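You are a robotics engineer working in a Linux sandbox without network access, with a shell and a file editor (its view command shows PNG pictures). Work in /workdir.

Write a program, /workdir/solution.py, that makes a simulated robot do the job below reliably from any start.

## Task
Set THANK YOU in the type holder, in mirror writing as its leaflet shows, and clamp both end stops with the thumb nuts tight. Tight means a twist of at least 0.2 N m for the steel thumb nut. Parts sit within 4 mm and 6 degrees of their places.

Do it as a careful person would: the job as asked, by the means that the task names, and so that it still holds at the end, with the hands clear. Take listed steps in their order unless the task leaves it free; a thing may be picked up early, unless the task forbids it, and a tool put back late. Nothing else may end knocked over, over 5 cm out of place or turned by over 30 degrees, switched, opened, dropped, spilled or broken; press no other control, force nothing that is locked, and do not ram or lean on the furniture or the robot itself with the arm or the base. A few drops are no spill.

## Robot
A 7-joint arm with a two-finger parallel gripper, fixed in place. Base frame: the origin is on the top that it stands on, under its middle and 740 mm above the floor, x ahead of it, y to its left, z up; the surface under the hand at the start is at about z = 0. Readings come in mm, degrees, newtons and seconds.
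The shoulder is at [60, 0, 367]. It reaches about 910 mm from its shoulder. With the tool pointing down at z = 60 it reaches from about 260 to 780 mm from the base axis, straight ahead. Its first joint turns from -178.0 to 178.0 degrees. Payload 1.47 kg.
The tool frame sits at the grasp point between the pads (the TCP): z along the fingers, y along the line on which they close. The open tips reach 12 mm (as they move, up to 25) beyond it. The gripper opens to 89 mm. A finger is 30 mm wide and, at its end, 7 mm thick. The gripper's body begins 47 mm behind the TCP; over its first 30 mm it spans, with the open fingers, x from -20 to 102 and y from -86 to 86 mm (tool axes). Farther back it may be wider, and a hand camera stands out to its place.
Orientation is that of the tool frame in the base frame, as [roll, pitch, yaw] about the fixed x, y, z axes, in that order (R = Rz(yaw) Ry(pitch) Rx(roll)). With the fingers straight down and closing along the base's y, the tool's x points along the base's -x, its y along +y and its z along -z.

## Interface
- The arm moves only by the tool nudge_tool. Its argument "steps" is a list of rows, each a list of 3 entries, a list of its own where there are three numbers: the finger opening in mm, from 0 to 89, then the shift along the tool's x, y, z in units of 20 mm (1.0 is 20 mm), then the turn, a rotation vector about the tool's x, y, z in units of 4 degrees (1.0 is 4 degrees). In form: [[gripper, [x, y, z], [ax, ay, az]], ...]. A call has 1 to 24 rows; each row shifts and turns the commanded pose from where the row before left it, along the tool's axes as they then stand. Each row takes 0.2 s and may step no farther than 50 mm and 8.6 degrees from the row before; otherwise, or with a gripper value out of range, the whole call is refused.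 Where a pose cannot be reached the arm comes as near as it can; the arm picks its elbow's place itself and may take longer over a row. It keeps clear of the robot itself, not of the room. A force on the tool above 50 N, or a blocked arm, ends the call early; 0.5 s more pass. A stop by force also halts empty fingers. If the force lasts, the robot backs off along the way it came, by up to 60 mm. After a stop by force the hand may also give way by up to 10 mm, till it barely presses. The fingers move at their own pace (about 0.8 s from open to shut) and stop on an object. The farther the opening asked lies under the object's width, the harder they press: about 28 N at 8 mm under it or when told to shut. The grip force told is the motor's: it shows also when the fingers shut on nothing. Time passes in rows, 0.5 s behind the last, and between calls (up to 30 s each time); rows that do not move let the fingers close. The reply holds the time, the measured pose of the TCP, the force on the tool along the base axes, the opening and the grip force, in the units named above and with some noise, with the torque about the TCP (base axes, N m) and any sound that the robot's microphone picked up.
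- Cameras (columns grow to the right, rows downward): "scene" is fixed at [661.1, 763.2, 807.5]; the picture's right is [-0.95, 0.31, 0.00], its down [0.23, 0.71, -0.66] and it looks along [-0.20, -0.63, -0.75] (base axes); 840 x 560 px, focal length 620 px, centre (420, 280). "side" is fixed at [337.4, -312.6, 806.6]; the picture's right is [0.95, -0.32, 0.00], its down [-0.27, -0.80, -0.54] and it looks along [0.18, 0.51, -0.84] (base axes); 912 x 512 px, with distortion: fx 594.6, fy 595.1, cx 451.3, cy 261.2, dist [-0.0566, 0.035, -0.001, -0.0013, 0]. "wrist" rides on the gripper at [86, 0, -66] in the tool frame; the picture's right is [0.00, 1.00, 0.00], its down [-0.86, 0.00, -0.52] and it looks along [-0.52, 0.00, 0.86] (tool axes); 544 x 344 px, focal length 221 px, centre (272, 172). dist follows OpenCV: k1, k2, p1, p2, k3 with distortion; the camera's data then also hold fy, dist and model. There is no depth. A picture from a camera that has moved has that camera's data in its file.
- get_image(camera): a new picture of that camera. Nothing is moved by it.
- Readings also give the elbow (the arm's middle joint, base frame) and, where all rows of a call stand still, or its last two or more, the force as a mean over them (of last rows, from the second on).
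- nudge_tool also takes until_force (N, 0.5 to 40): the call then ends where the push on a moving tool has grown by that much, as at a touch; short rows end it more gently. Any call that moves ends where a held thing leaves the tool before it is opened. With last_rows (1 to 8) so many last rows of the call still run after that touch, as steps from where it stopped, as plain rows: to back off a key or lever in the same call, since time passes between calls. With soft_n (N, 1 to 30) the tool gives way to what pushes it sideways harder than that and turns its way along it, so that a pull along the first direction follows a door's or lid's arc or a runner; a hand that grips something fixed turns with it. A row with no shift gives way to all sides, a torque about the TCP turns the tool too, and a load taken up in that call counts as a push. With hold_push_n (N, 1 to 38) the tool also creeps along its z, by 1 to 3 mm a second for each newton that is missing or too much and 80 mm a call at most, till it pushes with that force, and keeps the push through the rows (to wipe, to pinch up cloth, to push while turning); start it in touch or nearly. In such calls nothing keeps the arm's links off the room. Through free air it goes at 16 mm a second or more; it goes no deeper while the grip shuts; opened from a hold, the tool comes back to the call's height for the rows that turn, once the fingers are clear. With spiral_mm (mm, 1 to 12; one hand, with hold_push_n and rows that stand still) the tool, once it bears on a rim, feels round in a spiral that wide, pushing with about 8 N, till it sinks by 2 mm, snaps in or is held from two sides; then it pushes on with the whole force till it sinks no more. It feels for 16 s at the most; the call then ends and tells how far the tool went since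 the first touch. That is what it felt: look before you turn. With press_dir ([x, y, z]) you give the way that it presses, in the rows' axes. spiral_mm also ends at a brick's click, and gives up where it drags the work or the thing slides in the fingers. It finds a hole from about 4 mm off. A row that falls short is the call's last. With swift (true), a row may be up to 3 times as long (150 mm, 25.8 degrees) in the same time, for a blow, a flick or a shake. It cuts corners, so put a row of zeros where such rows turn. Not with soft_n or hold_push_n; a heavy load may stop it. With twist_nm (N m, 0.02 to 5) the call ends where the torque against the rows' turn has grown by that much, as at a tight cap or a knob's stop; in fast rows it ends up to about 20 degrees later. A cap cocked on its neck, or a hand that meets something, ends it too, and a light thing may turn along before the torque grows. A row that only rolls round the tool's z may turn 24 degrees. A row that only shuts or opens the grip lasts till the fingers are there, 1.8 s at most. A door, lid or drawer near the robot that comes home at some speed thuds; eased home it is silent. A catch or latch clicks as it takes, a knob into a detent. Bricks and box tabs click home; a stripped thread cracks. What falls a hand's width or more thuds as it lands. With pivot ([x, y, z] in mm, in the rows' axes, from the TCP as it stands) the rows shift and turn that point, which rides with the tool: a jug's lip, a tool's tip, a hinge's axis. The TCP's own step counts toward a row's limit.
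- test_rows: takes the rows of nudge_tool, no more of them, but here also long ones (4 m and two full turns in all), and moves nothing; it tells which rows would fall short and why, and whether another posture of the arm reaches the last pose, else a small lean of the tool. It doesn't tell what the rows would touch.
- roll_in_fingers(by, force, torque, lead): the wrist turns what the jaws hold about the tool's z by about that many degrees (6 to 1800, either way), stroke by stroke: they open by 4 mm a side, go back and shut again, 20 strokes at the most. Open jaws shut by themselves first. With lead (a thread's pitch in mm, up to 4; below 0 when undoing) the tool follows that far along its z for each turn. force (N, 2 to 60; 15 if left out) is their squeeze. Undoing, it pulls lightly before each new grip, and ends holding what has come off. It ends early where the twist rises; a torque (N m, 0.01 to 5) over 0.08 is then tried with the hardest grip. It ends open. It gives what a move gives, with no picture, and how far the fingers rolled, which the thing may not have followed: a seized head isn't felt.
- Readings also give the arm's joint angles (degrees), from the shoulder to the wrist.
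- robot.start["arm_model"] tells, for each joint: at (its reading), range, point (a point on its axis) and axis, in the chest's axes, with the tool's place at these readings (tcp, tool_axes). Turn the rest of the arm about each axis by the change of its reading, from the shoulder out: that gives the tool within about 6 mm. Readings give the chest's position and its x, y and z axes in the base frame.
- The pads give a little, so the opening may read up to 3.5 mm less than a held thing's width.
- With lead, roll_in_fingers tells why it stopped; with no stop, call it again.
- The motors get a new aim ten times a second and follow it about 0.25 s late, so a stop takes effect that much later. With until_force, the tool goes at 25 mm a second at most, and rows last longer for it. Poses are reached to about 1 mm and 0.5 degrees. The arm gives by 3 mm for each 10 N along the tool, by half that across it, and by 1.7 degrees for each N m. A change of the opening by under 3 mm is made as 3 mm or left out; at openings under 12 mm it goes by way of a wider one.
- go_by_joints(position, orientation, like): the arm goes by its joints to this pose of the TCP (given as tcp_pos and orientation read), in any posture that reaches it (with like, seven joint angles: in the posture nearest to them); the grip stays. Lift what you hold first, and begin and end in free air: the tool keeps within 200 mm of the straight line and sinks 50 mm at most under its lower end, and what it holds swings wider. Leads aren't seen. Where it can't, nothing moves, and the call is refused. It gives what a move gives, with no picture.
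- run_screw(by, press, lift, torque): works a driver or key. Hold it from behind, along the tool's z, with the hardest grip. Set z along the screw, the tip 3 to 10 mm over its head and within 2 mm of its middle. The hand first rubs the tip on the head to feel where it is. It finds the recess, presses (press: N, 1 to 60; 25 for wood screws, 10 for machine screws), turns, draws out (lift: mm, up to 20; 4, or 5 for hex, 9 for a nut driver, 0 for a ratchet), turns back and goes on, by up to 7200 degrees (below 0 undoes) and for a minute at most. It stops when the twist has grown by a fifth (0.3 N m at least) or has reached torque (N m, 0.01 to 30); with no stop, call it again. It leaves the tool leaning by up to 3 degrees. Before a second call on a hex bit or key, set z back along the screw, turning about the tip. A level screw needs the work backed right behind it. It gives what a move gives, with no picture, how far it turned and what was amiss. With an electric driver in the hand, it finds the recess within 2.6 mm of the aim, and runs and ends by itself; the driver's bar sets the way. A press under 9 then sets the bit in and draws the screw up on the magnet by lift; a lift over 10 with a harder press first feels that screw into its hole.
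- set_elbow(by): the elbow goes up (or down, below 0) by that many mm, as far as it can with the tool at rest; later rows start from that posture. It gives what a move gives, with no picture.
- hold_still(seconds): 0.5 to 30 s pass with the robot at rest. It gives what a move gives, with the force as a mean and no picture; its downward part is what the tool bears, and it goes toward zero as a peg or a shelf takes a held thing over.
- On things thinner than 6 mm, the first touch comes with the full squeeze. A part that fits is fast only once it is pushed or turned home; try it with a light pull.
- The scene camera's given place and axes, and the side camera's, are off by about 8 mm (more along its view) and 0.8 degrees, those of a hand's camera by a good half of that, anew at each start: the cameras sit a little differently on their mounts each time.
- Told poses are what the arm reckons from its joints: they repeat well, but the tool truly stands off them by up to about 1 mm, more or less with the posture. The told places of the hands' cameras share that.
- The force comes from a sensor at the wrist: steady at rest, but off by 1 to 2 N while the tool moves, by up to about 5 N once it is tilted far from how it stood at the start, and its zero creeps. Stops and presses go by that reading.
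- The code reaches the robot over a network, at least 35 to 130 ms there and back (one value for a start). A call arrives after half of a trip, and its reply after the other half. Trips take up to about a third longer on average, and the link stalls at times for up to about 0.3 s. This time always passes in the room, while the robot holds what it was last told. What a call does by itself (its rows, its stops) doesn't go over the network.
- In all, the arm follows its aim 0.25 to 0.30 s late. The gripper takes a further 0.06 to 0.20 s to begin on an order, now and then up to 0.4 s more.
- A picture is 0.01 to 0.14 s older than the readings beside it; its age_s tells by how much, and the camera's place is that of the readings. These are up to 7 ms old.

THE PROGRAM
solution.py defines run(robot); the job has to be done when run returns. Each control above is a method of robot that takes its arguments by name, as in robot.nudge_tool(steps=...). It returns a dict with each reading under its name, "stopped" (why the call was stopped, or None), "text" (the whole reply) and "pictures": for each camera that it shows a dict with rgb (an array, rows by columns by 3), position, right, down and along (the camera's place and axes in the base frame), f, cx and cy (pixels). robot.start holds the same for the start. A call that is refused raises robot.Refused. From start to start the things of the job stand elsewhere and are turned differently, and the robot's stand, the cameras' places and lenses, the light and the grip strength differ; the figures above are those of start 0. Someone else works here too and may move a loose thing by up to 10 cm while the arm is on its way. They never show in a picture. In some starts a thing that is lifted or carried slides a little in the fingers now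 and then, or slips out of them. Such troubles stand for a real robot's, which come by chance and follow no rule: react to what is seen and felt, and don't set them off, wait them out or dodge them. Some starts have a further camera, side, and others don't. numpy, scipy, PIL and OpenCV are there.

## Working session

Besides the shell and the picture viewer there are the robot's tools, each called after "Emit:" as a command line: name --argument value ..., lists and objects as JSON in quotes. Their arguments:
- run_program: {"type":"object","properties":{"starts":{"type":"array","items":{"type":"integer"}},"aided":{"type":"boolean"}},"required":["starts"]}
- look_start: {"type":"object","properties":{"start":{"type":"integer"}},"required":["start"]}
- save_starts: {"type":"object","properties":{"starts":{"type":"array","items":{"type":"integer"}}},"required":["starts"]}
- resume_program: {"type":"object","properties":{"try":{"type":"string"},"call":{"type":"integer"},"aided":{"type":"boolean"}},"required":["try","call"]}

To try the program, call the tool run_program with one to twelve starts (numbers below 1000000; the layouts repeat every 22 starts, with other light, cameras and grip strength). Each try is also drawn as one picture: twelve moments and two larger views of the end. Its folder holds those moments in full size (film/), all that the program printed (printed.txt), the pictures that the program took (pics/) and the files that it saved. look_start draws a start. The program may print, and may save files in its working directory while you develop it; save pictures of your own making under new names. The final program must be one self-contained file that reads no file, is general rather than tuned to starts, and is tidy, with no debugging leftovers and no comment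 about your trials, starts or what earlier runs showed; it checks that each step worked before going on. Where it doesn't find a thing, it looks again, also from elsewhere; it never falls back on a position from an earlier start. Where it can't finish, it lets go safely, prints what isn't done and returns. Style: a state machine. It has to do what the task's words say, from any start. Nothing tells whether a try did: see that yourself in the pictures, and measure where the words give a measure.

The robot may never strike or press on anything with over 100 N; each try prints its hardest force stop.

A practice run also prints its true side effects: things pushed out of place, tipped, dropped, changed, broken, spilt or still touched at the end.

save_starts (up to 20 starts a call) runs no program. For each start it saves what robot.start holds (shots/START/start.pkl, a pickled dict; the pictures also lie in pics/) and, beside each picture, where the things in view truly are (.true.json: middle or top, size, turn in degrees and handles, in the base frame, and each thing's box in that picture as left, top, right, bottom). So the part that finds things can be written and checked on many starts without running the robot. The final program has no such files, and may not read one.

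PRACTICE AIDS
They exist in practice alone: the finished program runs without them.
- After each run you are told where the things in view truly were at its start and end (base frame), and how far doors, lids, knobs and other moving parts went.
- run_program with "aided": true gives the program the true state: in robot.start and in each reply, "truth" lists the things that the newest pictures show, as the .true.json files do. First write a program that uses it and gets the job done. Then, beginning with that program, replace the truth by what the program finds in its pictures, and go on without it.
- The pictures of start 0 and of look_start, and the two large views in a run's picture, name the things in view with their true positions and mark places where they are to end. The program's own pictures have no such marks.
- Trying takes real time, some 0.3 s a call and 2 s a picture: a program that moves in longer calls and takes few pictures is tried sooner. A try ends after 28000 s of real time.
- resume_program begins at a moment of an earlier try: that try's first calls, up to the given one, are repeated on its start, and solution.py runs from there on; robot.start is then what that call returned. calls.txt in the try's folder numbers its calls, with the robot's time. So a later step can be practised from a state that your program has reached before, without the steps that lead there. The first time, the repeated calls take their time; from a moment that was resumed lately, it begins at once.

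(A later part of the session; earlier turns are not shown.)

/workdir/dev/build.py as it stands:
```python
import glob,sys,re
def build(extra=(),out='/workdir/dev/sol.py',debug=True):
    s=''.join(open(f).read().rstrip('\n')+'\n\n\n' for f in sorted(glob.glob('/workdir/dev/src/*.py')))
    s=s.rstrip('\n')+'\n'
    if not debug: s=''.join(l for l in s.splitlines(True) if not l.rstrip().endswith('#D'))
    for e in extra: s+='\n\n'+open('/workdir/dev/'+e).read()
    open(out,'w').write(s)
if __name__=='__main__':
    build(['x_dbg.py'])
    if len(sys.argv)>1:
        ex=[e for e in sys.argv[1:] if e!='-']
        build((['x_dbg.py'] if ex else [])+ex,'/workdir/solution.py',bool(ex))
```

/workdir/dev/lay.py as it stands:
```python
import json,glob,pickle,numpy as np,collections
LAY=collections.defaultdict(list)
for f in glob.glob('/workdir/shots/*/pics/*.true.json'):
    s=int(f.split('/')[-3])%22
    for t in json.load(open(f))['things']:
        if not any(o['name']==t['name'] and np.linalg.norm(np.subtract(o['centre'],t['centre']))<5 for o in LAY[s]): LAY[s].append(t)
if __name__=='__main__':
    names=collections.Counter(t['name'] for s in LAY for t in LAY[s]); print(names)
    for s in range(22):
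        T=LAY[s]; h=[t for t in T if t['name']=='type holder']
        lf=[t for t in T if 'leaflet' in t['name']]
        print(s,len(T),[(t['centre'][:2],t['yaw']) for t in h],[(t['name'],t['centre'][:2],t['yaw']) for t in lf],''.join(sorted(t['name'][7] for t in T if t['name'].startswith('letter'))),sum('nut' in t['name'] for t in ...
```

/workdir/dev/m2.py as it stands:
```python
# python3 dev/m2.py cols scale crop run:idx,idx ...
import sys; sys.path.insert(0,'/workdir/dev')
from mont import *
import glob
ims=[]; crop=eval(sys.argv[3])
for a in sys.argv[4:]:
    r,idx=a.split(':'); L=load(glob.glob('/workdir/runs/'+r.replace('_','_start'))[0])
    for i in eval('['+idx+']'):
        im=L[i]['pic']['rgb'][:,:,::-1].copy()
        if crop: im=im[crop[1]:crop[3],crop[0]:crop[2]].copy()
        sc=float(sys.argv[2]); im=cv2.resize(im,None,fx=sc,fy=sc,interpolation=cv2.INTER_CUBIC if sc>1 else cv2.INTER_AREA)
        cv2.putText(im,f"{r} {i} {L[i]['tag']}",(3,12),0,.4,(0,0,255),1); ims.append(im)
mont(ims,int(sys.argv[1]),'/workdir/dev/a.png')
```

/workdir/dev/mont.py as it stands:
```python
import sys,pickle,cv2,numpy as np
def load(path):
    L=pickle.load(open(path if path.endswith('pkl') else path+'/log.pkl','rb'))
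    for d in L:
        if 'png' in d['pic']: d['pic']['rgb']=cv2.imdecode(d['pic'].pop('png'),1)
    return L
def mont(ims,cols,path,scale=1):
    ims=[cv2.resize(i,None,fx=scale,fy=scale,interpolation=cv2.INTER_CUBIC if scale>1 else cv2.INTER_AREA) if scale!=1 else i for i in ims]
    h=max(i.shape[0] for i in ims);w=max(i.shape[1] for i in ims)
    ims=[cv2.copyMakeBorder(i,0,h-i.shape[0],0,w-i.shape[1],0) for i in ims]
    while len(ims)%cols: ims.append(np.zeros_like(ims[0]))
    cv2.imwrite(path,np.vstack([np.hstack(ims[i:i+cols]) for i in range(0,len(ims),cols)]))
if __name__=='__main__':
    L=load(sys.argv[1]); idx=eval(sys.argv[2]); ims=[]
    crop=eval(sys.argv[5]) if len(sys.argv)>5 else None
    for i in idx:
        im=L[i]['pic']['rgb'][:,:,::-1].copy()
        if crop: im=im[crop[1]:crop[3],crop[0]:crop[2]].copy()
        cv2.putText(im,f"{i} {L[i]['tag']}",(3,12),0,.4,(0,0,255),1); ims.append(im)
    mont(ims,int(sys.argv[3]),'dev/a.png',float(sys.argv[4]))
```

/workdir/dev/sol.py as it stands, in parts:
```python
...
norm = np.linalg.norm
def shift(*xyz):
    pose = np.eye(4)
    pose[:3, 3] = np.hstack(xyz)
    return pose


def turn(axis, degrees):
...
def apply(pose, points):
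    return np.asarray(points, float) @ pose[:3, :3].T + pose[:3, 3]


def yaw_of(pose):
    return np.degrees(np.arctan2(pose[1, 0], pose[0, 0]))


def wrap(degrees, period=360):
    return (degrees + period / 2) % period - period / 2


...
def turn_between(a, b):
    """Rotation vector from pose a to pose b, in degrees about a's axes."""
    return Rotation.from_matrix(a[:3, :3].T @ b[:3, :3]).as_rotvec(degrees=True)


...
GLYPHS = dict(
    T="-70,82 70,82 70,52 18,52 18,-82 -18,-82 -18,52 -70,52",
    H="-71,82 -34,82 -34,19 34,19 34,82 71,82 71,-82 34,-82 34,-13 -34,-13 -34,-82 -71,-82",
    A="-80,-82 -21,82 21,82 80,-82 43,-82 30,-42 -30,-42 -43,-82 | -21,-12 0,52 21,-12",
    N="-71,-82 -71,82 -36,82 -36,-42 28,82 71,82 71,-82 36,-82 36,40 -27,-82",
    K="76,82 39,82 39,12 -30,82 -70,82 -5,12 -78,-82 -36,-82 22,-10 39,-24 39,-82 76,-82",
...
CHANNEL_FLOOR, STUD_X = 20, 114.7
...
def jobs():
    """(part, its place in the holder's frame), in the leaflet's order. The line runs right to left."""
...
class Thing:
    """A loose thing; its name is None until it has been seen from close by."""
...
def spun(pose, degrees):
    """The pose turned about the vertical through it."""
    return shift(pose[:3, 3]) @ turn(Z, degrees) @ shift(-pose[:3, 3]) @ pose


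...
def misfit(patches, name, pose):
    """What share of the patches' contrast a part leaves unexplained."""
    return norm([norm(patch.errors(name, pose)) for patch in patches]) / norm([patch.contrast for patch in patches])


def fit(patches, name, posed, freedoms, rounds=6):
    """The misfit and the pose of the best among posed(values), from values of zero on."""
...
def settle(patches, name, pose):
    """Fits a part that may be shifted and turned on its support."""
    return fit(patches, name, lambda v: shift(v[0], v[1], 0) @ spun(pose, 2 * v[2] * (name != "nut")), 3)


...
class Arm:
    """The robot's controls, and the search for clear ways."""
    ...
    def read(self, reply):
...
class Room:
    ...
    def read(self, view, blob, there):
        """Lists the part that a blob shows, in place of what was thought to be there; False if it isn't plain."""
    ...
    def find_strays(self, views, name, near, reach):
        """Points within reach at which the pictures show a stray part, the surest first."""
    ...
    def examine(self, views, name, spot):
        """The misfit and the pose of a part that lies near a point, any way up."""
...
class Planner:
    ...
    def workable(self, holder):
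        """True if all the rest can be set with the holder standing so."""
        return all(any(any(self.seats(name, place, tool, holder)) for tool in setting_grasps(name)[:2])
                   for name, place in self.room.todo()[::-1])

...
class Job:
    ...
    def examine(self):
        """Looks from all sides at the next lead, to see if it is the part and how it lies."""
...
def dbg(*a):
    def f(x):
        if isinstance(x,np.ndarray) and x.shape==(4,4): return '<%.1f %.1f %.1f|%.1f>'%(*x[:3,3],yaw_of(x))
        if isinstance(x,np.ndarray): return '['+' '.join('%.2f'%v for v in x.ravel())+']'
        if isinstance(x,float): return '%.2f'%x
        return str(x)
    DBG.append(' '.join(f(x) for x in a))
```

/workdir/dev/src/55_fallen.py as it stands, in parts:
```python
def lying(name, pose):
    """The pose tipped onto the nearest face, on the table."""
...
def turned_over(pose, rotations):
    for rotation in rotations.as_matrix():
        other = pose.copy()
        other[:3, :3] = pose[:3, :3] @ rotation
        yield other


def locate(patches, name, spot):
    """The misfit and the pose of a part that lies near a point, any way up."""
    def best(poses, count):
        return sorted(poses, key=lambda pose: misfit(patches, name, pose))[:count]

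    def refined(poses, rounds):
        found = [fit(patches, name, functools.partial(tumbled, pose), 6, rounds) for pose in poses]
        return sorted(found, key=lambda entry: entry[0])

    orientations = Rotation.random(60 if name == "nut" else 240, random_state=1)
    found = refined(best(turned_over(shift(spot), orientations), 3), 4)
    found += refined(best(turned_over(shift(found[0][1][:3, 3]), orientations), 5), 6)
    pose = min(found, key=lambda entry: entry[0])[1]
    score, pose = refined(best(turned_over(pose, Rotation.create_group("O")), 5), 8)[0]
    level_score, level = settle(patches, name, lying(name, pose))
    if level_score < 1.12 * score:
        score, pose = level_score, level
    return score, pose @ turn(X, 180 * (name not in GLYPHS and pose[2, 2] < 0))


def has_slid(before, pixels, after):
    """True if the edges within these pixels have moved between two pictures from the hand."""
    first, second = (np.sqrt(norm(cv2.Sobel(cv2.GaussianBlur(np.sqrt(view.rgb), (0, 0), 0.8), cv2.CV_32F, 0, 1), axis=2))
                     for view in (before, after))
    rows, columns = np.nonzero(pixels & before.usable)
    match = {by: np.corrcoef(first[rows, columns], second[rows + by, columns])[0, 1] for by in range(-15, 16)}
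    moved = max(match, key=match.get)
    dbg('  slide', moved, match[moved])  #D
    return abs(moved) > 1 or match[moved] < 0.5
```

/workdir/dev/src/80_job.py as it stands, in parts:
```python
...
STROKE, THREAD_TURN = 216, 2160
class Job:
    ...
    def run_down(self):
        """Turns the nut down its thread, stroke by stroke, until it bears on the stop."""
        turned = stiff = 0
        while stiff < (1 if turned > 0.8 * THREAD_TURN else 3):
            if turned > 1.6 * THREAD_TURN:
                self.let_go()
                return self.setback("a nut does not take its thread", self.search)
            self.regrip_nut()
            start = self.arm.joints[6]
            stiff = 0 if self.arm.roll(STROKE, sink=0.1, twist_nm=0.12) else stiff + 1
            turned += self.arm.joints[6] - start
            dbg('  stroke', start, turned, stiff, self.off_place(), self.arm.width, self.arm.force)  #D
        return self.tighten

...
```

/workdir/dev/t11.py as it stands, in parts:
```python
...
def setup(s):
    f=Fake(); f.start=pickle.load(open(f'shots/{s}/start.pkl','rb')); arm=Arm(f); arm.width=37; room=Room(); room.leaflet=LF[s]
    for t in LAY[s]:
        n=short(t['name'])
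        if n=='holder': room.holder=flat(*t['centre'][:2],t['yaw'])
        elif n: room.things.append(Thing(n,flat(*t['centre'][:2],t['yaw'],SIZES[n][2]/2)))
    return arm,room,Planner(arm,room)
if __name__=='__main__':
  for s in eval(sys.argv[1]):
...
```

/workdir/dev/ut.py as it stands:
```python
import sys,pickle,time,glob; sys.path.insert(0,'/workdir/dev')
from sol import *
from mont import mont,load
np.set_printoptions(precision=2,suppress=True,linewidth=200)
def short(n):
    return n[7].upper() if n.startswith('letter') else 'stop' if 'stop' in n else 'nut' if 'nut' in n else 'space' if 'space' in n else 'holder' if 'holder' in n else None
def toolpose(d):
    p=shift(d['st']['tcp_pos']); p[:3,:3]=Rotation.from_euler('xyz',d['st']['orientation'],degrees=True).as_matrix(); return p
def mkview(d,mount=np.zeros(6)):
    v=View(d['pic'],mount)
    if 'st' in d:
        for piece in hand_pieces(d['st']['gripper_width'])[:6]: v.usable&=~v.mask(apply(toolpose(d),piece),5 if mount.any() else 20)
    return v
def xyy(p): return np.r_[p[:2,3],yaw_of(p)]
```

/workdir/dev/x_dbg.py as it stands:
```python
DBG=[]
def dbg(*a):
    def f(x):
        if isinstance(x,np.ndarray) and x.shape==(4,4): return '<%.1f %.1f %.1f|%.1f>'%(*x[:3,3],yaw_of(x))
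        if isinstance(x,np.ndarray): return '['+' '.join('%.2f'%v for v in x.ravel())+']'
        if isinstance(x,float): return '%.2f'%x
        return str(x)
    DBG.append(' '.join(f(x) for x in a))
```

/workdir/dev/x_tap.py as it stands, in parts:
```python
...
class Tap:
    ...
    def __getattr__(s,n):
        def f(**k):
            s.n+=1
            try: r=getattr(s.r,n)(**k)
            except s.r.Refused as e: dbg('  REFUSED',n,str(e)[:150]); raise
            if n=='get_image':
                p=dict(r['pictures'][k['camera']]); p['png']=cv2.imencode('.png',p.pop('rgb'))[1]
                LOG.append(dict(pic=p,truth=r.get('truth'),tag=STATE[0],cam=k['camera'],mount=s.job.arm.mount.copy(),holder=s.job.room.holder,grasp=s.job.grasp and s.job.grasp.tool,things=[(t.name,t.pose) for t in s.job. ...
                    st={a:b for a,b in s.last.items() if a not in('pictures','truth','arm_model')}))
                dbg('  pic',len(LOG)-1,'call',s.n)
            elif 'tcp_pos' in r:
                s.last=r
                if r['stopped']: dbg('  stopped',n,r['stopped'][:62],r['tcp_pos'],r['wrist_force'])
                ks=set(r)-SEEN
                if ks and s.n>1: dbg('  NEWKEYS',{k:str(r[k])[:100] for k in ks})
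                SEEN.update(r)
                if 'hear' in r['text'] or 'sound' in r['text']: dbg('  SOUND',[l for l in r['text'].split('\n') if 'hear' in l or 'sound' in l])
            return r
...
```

```bash
cd /workdir && cat > dev/t15.py <<'EOF'
# offline test of locate on logged examine triples
from ut import *
def cases(r):
    L=load(glob.glob('/workdir/runs/'+r.replace('_','_start'))[0]); i=0
    while i<len(L):
        if L[i]['tag'].startswith('examine'):
            j=i
            while j<len(L) and j<i+3 and L[j]['tag']==L[i]['tag']: j+=1
            yield i,L[i:j]; i=j
        else: i+=1
def mkroom(d):
    room=Room(); room.holder=d['holder']; room.leaflet=d['leaflet']; room.built=list(jobs())[:d['built']]; room.things=[Thing(*t) for t in d['things']]; return room
if __name__=='__main__':
  import sol
  for r in sys.argv[1:]:
    for i,ds in cases(r):
        name=ds[0]['tag'].split()[1]; room=mkroom(ds[0]); views=[mkview(d,d['mount']) for d in ds]
        aim=apply(toolpose(ds[0]),Arm.CAMERA+140*apply(turn(Y,-18),Z))
        ts=[t for d in ds for t in d['truth'] if short(t['name'])==name]
        t=min(ts,key=lambda t:norm(np.array(t['centre'])-aim)) if ts else None
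        t0=time.time(); spot=(room.find_strays(views,name,aim,40)+[aim])[0]; t1=time.time()
        score,pose=room.examine(views,name,spot)
        tilt=np.degrees(np.arccos(np.clip(pose[2,2],-1,1)))
        err=pose[:3,3]-t['centre'] if t else np.zeros(3)
        bad=t is None or norm(err)>2.5 or abs(tilt-t['tilt'])>8 and abs(180-tilt-t['tilt'])>8
        print(r,i,name,'score %.2f'%score,'spot',(spot-t['centre']).round() if t else None,'err',err.round(1),'tilt %.0f'%tilt,t and t['tilt'],'yaw %.0f'%yaw_of(pose),t and t['yaw'],'t %.1f %.1f'%(t1-t0,time.time()-t1),'BAD'*bool(bad),flush=True)
EOF
python3 dev/t15.py 022_0; python3 dev/m2.py 3 1.6 "(130,20,410,220)" 022_0:35,36,37; grep -n "examine" runs/022_start0/dbg.txt | head -3; sed -n '/^examine/,+12p' runs/022_start0/dbg.txt | head -14
```

```text
022_0 36 K score 0.68 spot [-0. -0.  0.] err [-2.1  3.  -0.5] tilt 0 0 yaw -124 149.0 t 0.0 2.2 BAD
022_0 42 K score 0.68 spot [-1.  0.  0.] err [-2.7  1.7 -0.5] tilt 0 0 yaw -32 149.0 t 0.0 2.3 BAD
022_0 48 K score 0.67 spot [-0.  1.  0.] err [ 2.5 -0.5 -0.5] tilt 0 0 yaw -120 149.0 t 0.0 2.1 BAD
022_0 54 K score 0.67 spot [-1. -0.  0.] err [ 2.7 -0.4 -0.5] tilt 0 0 yaw -120 149.0 t 0.0 2.2 BAD
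022_0 60 K score 0.21 spot [0. 0. 0.] err [0.3 0.1 0.5] tilt 1 0 yaw 149 149.0 t 0.0 2.3 
022_0 77 O score 0.22 spot [0. 1. 0.] err [-0.1  0.3 -0.5] tilt 0 0 yaw -25 156.0 t 0.0 2.4 
145:examine K <556.7 295.4 76.9|-121.6>
150:! examined K <572.9 327.9 11.5|-122.9> [0.00 0.00 1.00] 0.68 3
160:examine K <573.6 327.9 200.3|-23.0>
examine K <556.7 295.4 76.9|-121.6>
  pic 36 call 119
  pic 37 call 121
  pic 38 call 123
  stray [574.63 324.50 12.00] 2.73
! examined K <572.9 327.9 11.5|-122.9> [0.00 0.00 1.00] 0.68 3
choose K <578.5 284.0 78.0|93.3>
approach K <578.5 284.0 78.0|93.3>
  pic 39 call 126
  measured 0.73 <-0.4 1.1 0.0|-5.5> True 37.00 0
! 4 the K is no longer where it was seen
search K <576.7 334.9 85.5|56.8>
  pic 40 call 128
examine K <573.6 327.9 200.3|-23.0>
```

```bash
cd /workdir && python3 - <<'EOF'
f='dev/src/55_fallen.py'
s=open(f).read()
a=s.index('def locate('); b=s.index('def has_slid')
s=s[:a]+'''def locate(patches, name, spot):
    """The misfit and the pose of a part that lies near a point, any way up."""
    def best(poses, count):
        return sorted(poses, key=lambda pose: misfit(patches, name, pose))[:count]

    def refined(poses, rounds):
        found = [fit(patches, name, functools.partial(tumbled, pose), 6, rounds) for pose in poses]
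        return sorted(found, key=lambda entry: entry[0])

    def guesses(point):
        level = [spun(pose, yaw) for pose in turned_over(shift(point), quarter_turns) for yaw in range(0, 90, 15)]
        return best(level, 5) + best(turned_over(shift(point), Rotation.random(200, random_state=1)), 3)

    quarter_turns = Rotation.create_group("O")
    found = refined(guesses(spot), 5)
    found = refined([found[0][1], *guesses(found[0][1][:3, 3])], 5)
    found = refined(turned_over(found[0][1], quarter_turns), 2)
    score, pose = refined([pose for _, pose in found[:4]], 8)[0]
    level_score, level = settle(patches, name, lying(name, pose))
    if level_score < 1.12 * score or norm(turn_between(pose, level)) < 4 and abs(pose - level)[2, 3] < 3:
        score, pose = level_score, level
    return score, pose @ turn(X, 180 * (name not in GLYPHS and pose[2, 2] < 0))


'''+s[b:]
open(f,'w').write(s)
EOF
python3 dev/build.py; python3 dev/t15.py 022_0 022_26
```

```text
022_0 36 K score 0.23 spot [-0. -0.  0.] err [-0.1  0.4 -0.5] tilt 0 0 yaw 149 149.0 t 0.0 3.7 
022_0 42 K score 0.29 spot [-1.  0.  0.] err [ 0.   0.3 -0.5] tilt 0 0 yaw 149 149.0 t 0.0 3.8 
022_0 48 K score 0.20 spot [-0.  1.  0.] err [-0.   0.6 -0.5] tilt 0 0 yaw 149 149.0 t 0.0 3.9 
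022_0 54 K score 0.23 spot [-1. -0.  0.] err [ 0.2  0.5 -0.5] tilt 0 0 yaw 149 149.0 t 0.0 3.7 
022_0 60 K score 0.27 spot [0. 0. 0.] err [ 0.3  0.3 -0.5] tilt 0 0 yaw 149 149.0 t 0.0 4.0 
022_0 77 O score 0.22 spot [0. 1. 0.] err [-0.1  0.3 -0.5] tilt 0 0 yaw 156 156.0 t 0.0 3.9 
022_26 32 N score 0.37 spot [-1.  0.  0.] err [ 0.5  0.1 -0.5] tilt 0 0 yaw 101 101.0 t 0.0 3.2 
022_26 37 N score 0.31 spot [-1. -2.  6.] err [-0.  -0.3 -0.5] tilt 0 0 yaw 101 101.0 t 0.0 3.3 
022_26 42 N score 0.36 spot [-1.  0.  0.] err [-0.5  0.1 -0.5] tilt 0 0 yaw 102 102.0 t 0.0 3.1 
022_26 47 N score 0.25 spot [-0. -1.  0.] err [ 0.1 -0.3 -0.5] tilt 0 0 yaw 102 102.0 t 0.0 3.2 
022_26 52 N score 0.30 spot [-0. -1.  6.] err [ 0.9  0.4 -0.5] tilt 0 0 yaw 131 131.0 t 0.0 3.2 
022_26 57 N score 0.25 spot [-0. -0.  6.] err [-0.   0.1 -0.5] tilt 0 0 yaw 101 101.0 t 0.0 3.3 
022_26 62 N score 0.26 spot [-1. -0.  0.] err [-0.3  0.4 -0.5] tilt 0 0 yaw 130 130.0 t 0.0 3.2 
022_26 67 N score 0.31 spot [1. 1. 0.] err [ 0.6 -0.2 -0.5] tilt 0 0 yaw 130 130.0 t 0.0 3.1 
022_26 72 N score 0.34 spot [ 0. -2.  6.] err [-0.2 -0.  -0.5] tilt 0 0 yaw 130 130.0 t 0.0 3.2 
022_26 77 N score 0.32 spot [1. 0. 6.] err [-0.3  0.  -0.5] tilt 0 0 yaw 129 129.0 t 0.0 3.2 
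022_26 83 N score 0.24 spot [0. 1. 0.] err [-0.3  0.3 -0.5] tilt 0 0 yaw 129 129.0 t 0.0 3.1 
022_26 94 K score 0.36 spot [ 2. -0.  6.] err [ 1.   0.8 -0.5] tilt 0 0 yaw 107 106.0 t 0.0 3.5 
022_26 99 K score 0.33 spot [1. 1. 0.] err [-0.   0.6 -0.5] tilt 0 0 yaw 106 106.0 t 0.0 3.3 
022_26 104 K score 0.34 spot [-1.  1.  0.] err [ 0.1  0.1 -0.5] tilt 0 0 yaw 105 105.0 t 0.0 3.3 
022_26 110 K score 0.37 spot [-0. -1.  6.] err [ 0.4  0.5 -0.5] tilt 0 0 yaw 106 105.0 t 0.0 3.5 
022_26 115 K score 0.35 spot [ 0. -0.  0.] err [-0.6 -0.3 -0.5] tilt 0 0 yaw 105 105.0 t 0.0 3.2 
022_26 120 K score 0.36 spot [2. 1. 0.] err [ 0.6  0.9 -0.5] tilt 0 0 yaw 105 105.0 t 0.0 3.3 
022_26 126 K score 0.36 spot [-1.  2.  0.] err [ 0.3  0.4 -0.5] tilt 0 0 yaw 105 105.0 t 0.0 3.2 
022_26 132 K score 0.32 spot [0. 1. 0.] err [ 0.7  1.  -0.5] tilt 0 0 yaw 105 105.0 t 0.0 3.2 
022_26 138 K score 0.38 spot [-1. -0.  0.] err [ 0.3  0.7 -0.5] tilt 0 0 yaw 105 105.0 t 0.0 3.3 
022_26 144 K score 0.33 spot [1. 0. 0.] err [ 0.2  0.5 -0.5] tilt 0 0 yaw 105 105.0 t 0.0 3.1 
022_26 150 K score 0.35 spot [3. 2. 6.] err [-0.   0.4 -0.5] tilt 0 0 yaw 105 105.0 t 0.0 3.8 
022_26 155 K score 0.27 spot [2. 0. 0.] err [ 0.9  0.3 -0.5] tilt 0 0 yaw 106 105.0 t 0.0 3.1 
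022_26 161 K score 0.35 spot [-0.  1.  0.] err [ 0.5  0.4 -0.5] tilt 0 0 yaw 106 105.0 t 0.0 3.2 
022_26 167 K score 0.42 spot [ 1. -0.  6.] err [ 0.3  0.3 -0.5] tilt 0 0 yaw 106 105.0 t 0.0 3.6 
```

```bash
cd /workdir && sed -n '/^insert_stop/,$p' runs/022_start0/dbg.txt | grep -v "  pic" | cut -c1-150 | head -110; grep -E "checked|gripped|slid|measured|  holder" runs/022_start0/dbg.txt | head -70
```

```text
insert_stop stop <568.2 228.4 81.4|45.1>
  stopped nudge_tool stopped in row 2: the force on the tool changed by as much as  [567.8, 228.5, 43.5] [-0.7, -1.0, 0.2]
  NEWKEYS {'stopped in row 2': "the force on the tool changed by as much as was asked; the commanded pose now lies on the row's line"}
  down [-0.06 0.17 0.08] [-0.70 -1.00 0.20]
check stop <567.4 228.3 93.3|45.0>
  checked stop 0.47 <-0.1 -0.4 0.0|0.9>
choose stop <567.4 228.3 93.3|45.0>
approach stop <567.4 228.3 93.3|45.0>
  measured 0.26 <-0.6 0.7 0.0|0.1> True 37.00 0
take stop <547.3 17.0 81.6|37.7>
  gripped 0.10 0.30 [0.16 0.04 0.00]
carry stop <546.1 16.8 76.5|37.8>
  slide 0 0.90
  holder <-0.9 0.2 0.0|0.1>
insert_stop stop <409.3 69.6 80.9|-134.9>
  stopped nudge_tool stopped in row 17: the force on the tool changed by as much as [409.0, 69.1, 55.4] [-0.2, -0.8, 0.1]
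  NEWKEYS {'stopped in row 17': "the force on the tool changed by as much as was asked; the commanded pose now lies on the row's line"}
  down [0.22 0.09 12.00] [-0.20 -0.80 0.10]
  stopped nudge_tool stopped in row 4: it sank and bears again, or is held from two [408.8, 70.0, 43.2] [-0.5, -0.6, 0.7]
  NEWKEYS {'stopped in row 4': 'it sank and bears again, or is held from two sides; the commanded pose is now the measured one', 'the tool went since 
! felt stop [-0.40 -0.63 -0.15] stopped in row 4: it sank and bears again, or is held from two sides; the commanded pose is now the measured one
  stopped nudge_tool stopped in row 2: the force on the tool changed by as much as  [409.0, 70.0, 43.2] [0.0, -1.0, 0.4]
  down [-0.54 -0.43 -0.15] [0.00 -1.00 0.40]
check stop <408.5 69.6 93.4|-134.9>
  checked stop 0.55 <-0.4 0.2 0.0|-0.1>
choose stop <408.5 69.6 93.4|-134.9>
approach nut <408.5 69.6 93.4|-134.9>
  measured 0.14 <-0.5 0.3 0.0|0.0> True 42.00 0
take nut <442.2 -9.1 78.7|-120.0>
  gripped 0.80 0.31 [0.17 -0.13 0.00]
carry nut <440.8 -8.7 72.9|-120.1>
  slide 0 0.80
  holder <1.4 0.2 0.0|-0.2>
insert_nut nut <568.7 229.5 78.2|45.0>
  stopped nudge_tool stopped in row 10: the force on the tool changed by as much as [569.3, 230.1, 61.2] [-0.9, -1.9, 0.6]
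  NEWKEYS {'stopped in row 10': "the force on the tool changed by as much as was asked; the commanded pose now lies on the row's line"}
  down [-0.50 -0.04 6.10] [-0.90 -1.90 0.60]
run_down nut <569.3 230.1 61.2|44.9>
  stroke -93.90 181.50 0 [-1.08 -0.09 0.60] 25.20 [-0.60 -0.70 -0.40]
  stroke -77.30 364.00 0 [-0.92 -0.11 0.70] 26.00 [-3.00 -2.70 0.90]
  stroke -75.00 546.30 0 [-1.44 -0.66 1.20] 26.00 [-3.90 -4.10 0.90]
  stroke -74.90 729.40 0 [-1.02 -0.13 1.10] 25.60 [-2.70 -2.00 1.20]
  stroke -75.30 913.40 0 [-1.32 -0.62 1.00] 25.20 [-2.50 -3.00 0.50]
  stroke -75.40 1096.90 0 [-1.54 -0.38 1.10] 25.20 [-2.20 -3.80 -0.10]
  stroke -75.10 1279.70 0 [-1.38 -0.52 0.50] 25.60 [-1.10 -3.30 -0.20]
  stroke -74.70 1462.40 0 [-0.75 0.06 1.10] 26.00 [-3.00 -1.20 0.20]
  stroke -74.90 1645.50 0 [-1.42 -0.65 0.80] 26.00 [-2.40 -3.30 -0.10]
  stopped nudge_tool stopped in row 9: the torque grew by the amount asked; the com [569.1, 229.6, 56.0] [-0.5, -1.5, -0.3]
  NEWKEYS {'stopped in row 9': 'the torque grew by the amount asked; the commanded pose is now the measured one'}
  stroke -75.00 1828.10 1 [-1.16 -0.43 0.90] 25.20 [-0.50 -1.50 -0.30]
tighten nut <569.1 229.6 56.0|-105.6>
  stopped nudge_tool stopped in row 4: the torque grew by the amount asked; the com [569.1, 230.6, 55.7] [-1.6, -1.3, -0.4]
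  proof 0.30 1 10.90
  stopped nudge_tool stopped in row 6: the torque grew by the amount asked; the com [568.8, 230.2, 56.3] [-0.8, -1.9, -0.2]
  NEWKEYS {'stopped in row 6': 'the torque grew by the amount asked; the commanded pose is now the measured one'}
  proof 0.30 2 14.90
check nut <568.4 230.5 106.5|124.8>
  checked nut 0.67 <-0.9 -0.6 0.0|0.0>
choose nut <568.4 230.5 106.5|124.8>
approach nut <568.4 230.5 106.5|124.8>
  measured 0.39 <-0.5 1.2 0.0|0.0> True 42.00 0
take nut <635.3 235.6 78.5|120.1>
  gripped 0.00 0.61 [-1.17 0.04 0.00]
carry nut <634.0 236.4 72.6|120.0>
  slide 0 0.76
  holder <0.0 0.0 0.0|0.1>
insert_nut nut <408.4 69.2 78.8|45.1>
  stopped nudge_tool stopped in row 9: the force on the tool changed by as much as  [408.1, 68.8, 61.6] [-0.6, -1.3, -0.3]
  down [0.40 -0.03 6.00] [-0.60 -1.30 -0.30]
run_down nut <408.1 68.8 61.6|45.2>
  stroke -91.50 169.60 0 [0.23 -0.39 0.10] 24.80 [-4.10 -5.10 1.30]
  stroke -67.70 341.70 0 [0.49 -0.16 0.80] 25.20 [-4.00 -4.60 2.70]
  stroke -64.10 513.70 0 [0.55 -0.27 0.60] 25.20 [-6.60 -3.00 2.50]
  stroke -62.70 686.10 0 [0.77 -0.21 0.69] 25.20 [-4.50 -4.80 2.00]
  stroke -63.60 856.80 0 [1.51 -0.22 0.70] 26.00 [-3.80 -4.80 2.20]
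  stroke -63.30 1028.10 0 [1.90 -0.10 -0.01] 26.00 [-7.40 -6.20 4.20]
  stroke -62.90 1198.80 0 [0.62 0.04 0.40] 25.60 [-6.10 -2.70 2.70]
  stroke -63.20 1371.00 0 [1.09 -0.27 -0.01] 25.20 [-5.60 -5.60 2.30]
  stroke -63.70 1542.50 0 [0.38 -0.22 0.30] 25.20 [-5.50 -1.70 2.60]
  stroke -62.20 1713.50 0 [0.70 -0.23 0.69] 25.20 [-4.30 -5.00 2.80]
  stopped nudge_tool stopped in row 3: the torque grew by the amount asked; the com [407.9, 69.4, 56.5] [-0.6, 1.0, -0.4]
  NEWKEYS {'stopped in row 3': 'the torque grew by the amount asked; the commanded pose is now the measured one'}
  stroke -63.80 1740.70 1 [0.23 -0.48 0.90] 25.20 [-0.60 1.00 -0.40]
tighten nut <407.9 69.4 56.5|52.1>
  stopped nudge_tool stopped in row 6: the torque grew by the amount asked; the com [406.9, 68.9, 56.4] [-0.9, -1.1, -0.3]
  proof 0.30 1 14.20
  stopped nudge_tool stopped in row 10: the torque grew by the amount asked; the co [406.9, 68.4, 56.3] [-1.3, -0.9, -0.6]
  proof 0.30 2 26.20
check nut <406.4 68.8 106.3|104.5>
  checked nut 0.68 <0.5 -0.2 0.0|0.0>
choose nut <406.4 68.8 106.3|104.5>
finish nut <406.4 68.8 106.3|104.5>
END clock 682.10 calls 474 pics 105 cpu 30.78
  holder <484.0 139.5 0.0|45.0> 0.89 5
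  measured 0.20 <0.4 -0.1 0.0|-0.1> True 37.00 0
  gripped -0.10 0.32 [-0.24 -0.48 -0.00]
  slide 0 0.93
  holder <0.7 0.6 0.0|0.1>
  slid [-0.48 0.08 0.55] [-0.40 -0.20 -0.90]
  checked T 0.30 <0.2 -0.8 0.0|0.4>
  measured 0.19 <-0.7 -0.0 0.0|0.3> True 37.00 0
  gripped -0.10 0.26 [0.16 -0.20 -0.00]
  slide 0 0.96
  holder <-1.2 -0.5 0.0|-0.1>
  slid [-0.81 -0.18 0.00] [-0.30 -0.20 -0.60]
  checked H 0.42 <-1.3 -0.8 0.0|0.0>
  measured 0.21 <-0.5 -0.5 0.0|0.1> True 37.00 0
  gripped -0.10 0.30 [-0.93 -0.13 0.00]
  slide 0 0.96
  holder <0.0 -0.3 0.0|0.0>
  slid [0.20 0.18 0.33] [-0.70 -0.20 -0.80]
  checked A 0.43 <0.5 -0.3 0.0|0.2>
  measured 0.22 <0.1 0.4 0.0|0.2> True 37.00 0
  gripped -0.10 0.28 [-0.39 -0.08 0.00]
  slide 0 0.93
  holder <-0.0 -0.3 0.0|-0.0>
  slid [-0.23 0.31 -0.11] [-2.30 0.10 -0.40]
  checked N 0.54 <0.8 -0.4 0.0|0.7>
  measured 0.27 <0.2 -0.1 0.0|0.7> False 34.00 -25.00
  gripped 0.40 0.41 [-1.07 -0.24 -0.00]
  measured 0.73 <-0.4 1.1 0.0|-5.5> True 37.00 0
  measured 0.70 <-1.2 0.3 0.0|-1.5> True 37.00 0
  measured 0.74 <-0.0 0.0 0.0|2.9> True 37.00 0
  measured 0.72 <-1.5 -0.2 0.0|-1.1> True 37.00 0
  measured 0.22 <0.1 0.0 0.0|-0.7> True 37.00 0
  gripped -0.10 0.26 [0.33 -0.38 0.00]
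  slide 0 0.96
  holder <-0.0 0.4 0.0|-0.1>
  slid [-0.32 0.58 1.20] [-2.10 0.60 -0.70]
  checked K 0.43 <0.2 -0.2 0.0|0.2>
  measured 0.18 <-0.9 0.3 0.0|-0.3> True 37.00 0
  gripped -0.10 0.39 [-0.01 -0.04 -0.00]
  slide 0 0.87
  holder <-0.0 0.2 0.0|0.1>
  slid [0.33 -0.08 0.77] [-0.50 -0.40 -0.60]
  checked space 0.57 <0.9 -0.1 0.0|0.7>
  measured 0.19 <0.3 0.4 0.0|-0.3> True 37.00 0
  gripped -0.10 0.30 [-0.92 0.00 0.00]
  slide 0 0.81
  holder <0.1 -0.1 0.0|-0.0>
  slid [0.65 -0.07 0.02] [-0.20 -0.70 -1.00]
  checked Y 0.34 <0.5 -0.8 0.0|-0.1>
  measured 0.21 <0.3 -1.5 0.0|-1.4> False 34.00 -15.00
  gripped -0.30 0.28 [0.24 -0.20 -0.00]
  measured 0.21 <0.1 0.9 0.0|0.0> True 37.00 0
  gripped -0.10 0.23 [-0.92 -0.03 0.00]
  slide 0 0.92
  holder <-0.0 -0.2 0.0|-0.0>
  slid [0.45 0.18 0.71] [-1.00 -1.30 -0.80]
  checked O 0.57 <1.5 -0.1 0.0|0.2>
  measured 0.21 <-0.3 0.2 0.0|0.3> True 37.00 0
  gripped -0.10 0.25 [-0.67 0.18 -0.00]
  slide 0 0.96
  holder <-0.0 0.3 0.0|0.0>
  slid [-0.05 0.11 0.51] [-0.50 -1.20 -1.30]
  checked U 0.49 <0.9 0.3 0.0|0.7>
  measured 0.31 <0.5 -0.4 0.0|-0.0> True 37.00 0
  gripped 0.10 0.37 [-0.79 -0.24 -0.00]
  slide 0 0.79
  holder <0.4 0.0 0.0|-0.0>
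  checked stop 0.47 <-0.1 -0.4 0.0|0.9>
  measured 0.26 <-0.6 0.7 0.0|0.1> True 37.00 0
  gripped 0.10 0.30 [0.16 0.04 0.00]
```

```bash
cd /workdir && grep -v "  pic" runs/022_start26/dbg.txt | cut -c1-170 | sed -n 1,12p; grep -E "checked|gripped|slid|measured|  holder|^!" runs/022_start26/dbg.txt | head -40; grep calibrated runs/015_start26/dbg.txt;  python3 dev/m2.py 3 1.0 None 022_26:5,6,7,8,9,94,95,96,97
```

```text
survey None <219.0 -468.4 269.6|180.0>
  NEWKEYS {'mean force': '[-0.23, 0.15, -0.21]'}
  leaflet <250.0 -437.0 0.0|-88.0> 0.97
  holder <245.5 -138.0 0.0|65.6> 0.88 5
calibrate None <-97.8 -389.1 330.4|-22.1>
  calibrated [0.52 -2.03 -12.50 0.12 0.09 -0.25] <239.9 -141.0 0.0|65.9> 0.15 4
  leaflet <267.0 -434.0 0.0|-90.0> things 15
inspect None <300.0 -139.0 135.8|-89.4>
  look at <478.2 -258.4 10.0|0.0> 1
    read K <471.0 -304.3 11.5|121.3> 0.25 0.70
    read E <515.2 -269.6 11.5|-177.1> 0.21 0.76
    read U <477.9 -256.3 11.5|-89.5> 0.23 0.59
  holder <245.5 -138.0 0.0|65.6> 0.88 5
  measured 0.23 <0.4 -0.4 0.0|-0.1> True 37.00 0
  gripped -0.20 0.34 [-0.57 0.18 0.00]
  slide 0 0.91
  holder <0.0 -0.3 0.0|0.0>
  slid [0.19 0.16 0.30] [0.00 0.30 -0.40]
  checked T 0.32 <-0.7 -0.3 0.0|-0.4>
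  measured 0.19 <-0.4 -0.7 0.0|-0.5> True 37.00 0
  gripped -0.20 0.26 [0.25 -0.27 0.00]
  slide 0 0.95
  holder <0.1 0.2 0.0|0.2>
  slid [0.69 -0.37 0.57] [-0.20 0.30 -0.40]
  checked H 0.53 <1.3 -0.1 0.0|-0.0>
  measured 0.22 <-1.3 -0.1 0.0|-0.2> True 37.00 0
  gripped -0.20 0.28 [-0.58 -0.38 0.00]
  slide 0 0.96
  holder <-0.1 -0.0 0.0|-0.1>
  slid [0.70 -0.21 0.60] [-1.50 0.80 -0.80]
  checked A 0.49 <1.2 -0.2 0.0|-0.4>
  measured 0.20 <-0.6 0.2 0.0|-0.2> False 32.00 0.00
  gripped -0.40 0.32 [-0.52 0.00 0.00]
! 3 the N lies awkwardly
! examined N <-99.9 -450.0 13.6|100.8> [0.00 0.00 1.00] 0.25 3
  measured 0.21 <-0.3 0.3 -0.0|0.4> False 32.00 -0.18
  gripped -0.40 0.27 [-0.44 -0.29 0.00]
! 3 the N lies awkwardly
! examined N <-99.5 -450.6 13.6|101.2> [-0.01 -0.00 1.00] 0.22 3
  measured 0.25 <0.3 0.2 0.0|0.2> False 37.00 0.73
  gripped -0.20 0.33 [0.32 -0.72 -0.00]
! 3 the N lies awkwardly
! examined N <-100.6 -450.3 13.5|101.7> [-0.01 0.01 1.00] 0.22 3
  measured 0.20 <-0.2 0.5 -0.0|0.1> False 32.00 -0.50
  gripped -0.40 0.28 [0.11 -0.58 -0.00]
! 3 the N lies awkwardly
! examined N <-99.1 -450.9 12.8|101.9> [-0.02 0.01 1.00] 0.21 3
  measured 0.26 <-0.3 0.3 -0.0|-0.7> False 37.00 1.40
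  gripped -0.20 0.36 [0.82 -0.52 -0.00]
! 3 the N lies awkwardly
! examined N <-101.7 -448.9 13.4|130.9> [0.00 0.01 1.00] 0.21 3
  measured 0.22 <0.3 -0.2 0.0|0.0> False 32.00 0.52
  calibrated [0.75 -2.04 -12.14 0.17 0.08 -0.35] <240.0 -141.1 0.0|66.0> 0.15 4
```

View /workdir/dev/a.png

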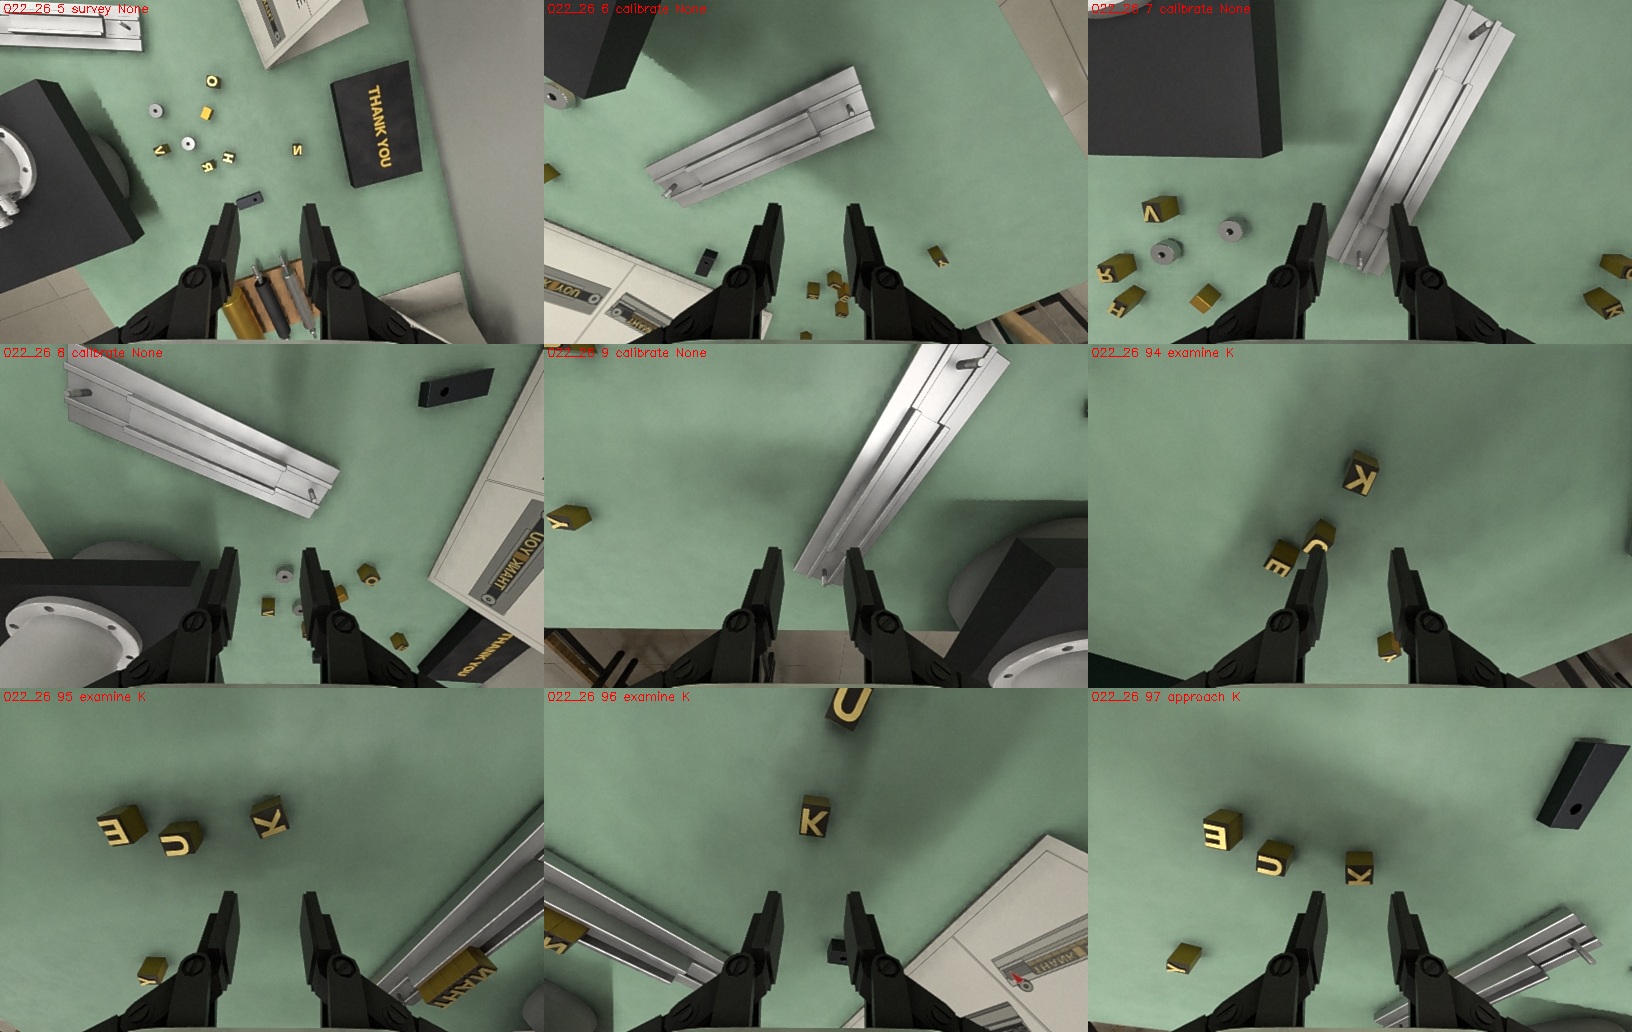

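```bash
cd /workdir && python3 - <<'EOF'
def sub(f,a,b):
    s=open(f).read(); assert s.count(a)==1,(f,a,s.count(a)); open(f,'w').write(s.replace(a,b))
f='dev/src/80_job.py'
sub(f,'''            start = self.arm.joints[6]
            stiff = 0''','''            start = yaw_of(self.arm.pose)
            stiff = 0''')
sub(f,'turned += self.arm.joints[6] - start','turned += wrap(start - yaw_of(self.arm.pose) - STROKE / 2) + STROKE / 2')
sub('dev/x_tap.py','''                ks=set(r)-SEEN
                if ks and s.n>1: dbg('  NEWKEYS',{k:str(r[k])[:100] for k in ks})
                SEEN.update(r)
''','')
EOF
python3 dev/build.py; cat > dev/t16.py <<'EOF'
from t11 import *
for s in range(22):
    arm,room,pl=setup(s); h=room.holder
    print(s,xyy(h).round(),'studs',apply(h,(STUD_X,0,0))[:2].round(),apply(h,(-STUD_X,0,0))[:2].round(),'leaflet',xyy(room.leaflet).round(), pl.workable(h))
EOF
python3 dev/t16.py; ls shots/21 shots/21/pics
```

```text
0 [ 488.  149. -135.] studs [407.  68.] [569. 230.] leaflet [619. -62. -42.] True
1 [198. 399. 159.] studs [ 91. 440.] [305. 358.] leaflet [465. 334.   1.] True
2 [123. 350. -30.] studs [222. 293.] [ 24. 407.] leaflet [470. 444.   2.] True
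3 [190. 350. -90.] studs [190. 235.] [190. 465.] leaflet [402. 333.  -2.] False
4 [ 240. -141. -114.] studs [ 193. -246.] [287. -36.] leaflet [ 260. -432.  -89.] True
5 [ 358.   41. -143.] studs [266. -28.] [450. 110.] leaflet [557. -39. -49.] False
6 [ 88. 366.  -6.] studs [202. 354.] [-26. 378.] leaflet [407. 412.  -2.] True
7 [108. 438. -80.] studs [128. 325.] [ 88. 551.] leaflet [460. 225.  -4.] True
8 [222. 350.  85.] studs [232. 464.] [212. 236.] leaflet [421. 429.  -1.] True
9 [245. 318.  85.] studs [255. 432.] [235. 204.] leaflet [474. 271.   1.] True
10 [240. 300. -90.] studs [240. 185.] [240. 415.] leaflet [473. 282.   2.] True
11 [ 346.   78. -135.] studs [265.  -3.] [427. 159.] leaflet [561. -35. -46.] False
12 [240. 300. -90.] studs [240. 185.] [240. 415.] leaflet [469. 356.   4.] True
13 [ 176.  327. -169.] studs [ 63. 305.] [289. 349.] leaflet [475. 288.  -2.] True
14 [189. 282. 148.] studs [ 92. 343.] [286. 221.] leaflet [460. 307.   1.] True
15 [306.  88. -60.] studs [363. -11.] [249. 187.] leaflet [597. -69. -47.] True
16 [142. 453. -77.] studs [168. 341.] [116. 565.] leaflet [463. 362.   0.] True
17 [266. 376.  85.] studs [276. 490.] [256. 262.] leaflet [428. 405.   2.] True
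18 [143. 324. -49.] studs [218. 237.] [ 68. 411.] leaflet [438. 325.   0.] True
19 [ 417.   78. -135.] studs [336.  -3.] [498. 159.] leaflet [619. -13. -49.] True
20 [133. 424. -14.] studs [244. 396.] [ 22. 452.] leaflet [400. 394.   2.] True
21 [ 117.  264. -169.] studs [  4. 242.] [230. 286.] leaflet [468. 369.   2.] False
shots/21:
pics
start.pkl

shots/21/pics:
000_scene.json
000_scene.png
000_scene.true.json
000_side.json
000_side.png
000_side.true.json
000_wrist.json
000_wrist.png
000_wrist.true.json
```

```bash
cd /workdir && python3 -c "
import cv2,glob
ims=[cv2.imread(glob.glob(f'shots/{s}/pics/*scene.png')[0]) for s in (21,3,5,11)]
import numpy as np
cv2.imwrite('dev/a.png',np.vstack([np.hstack(ims[:2]),np.hstack(ims[2:])]))"
```

```text
(no output)
```

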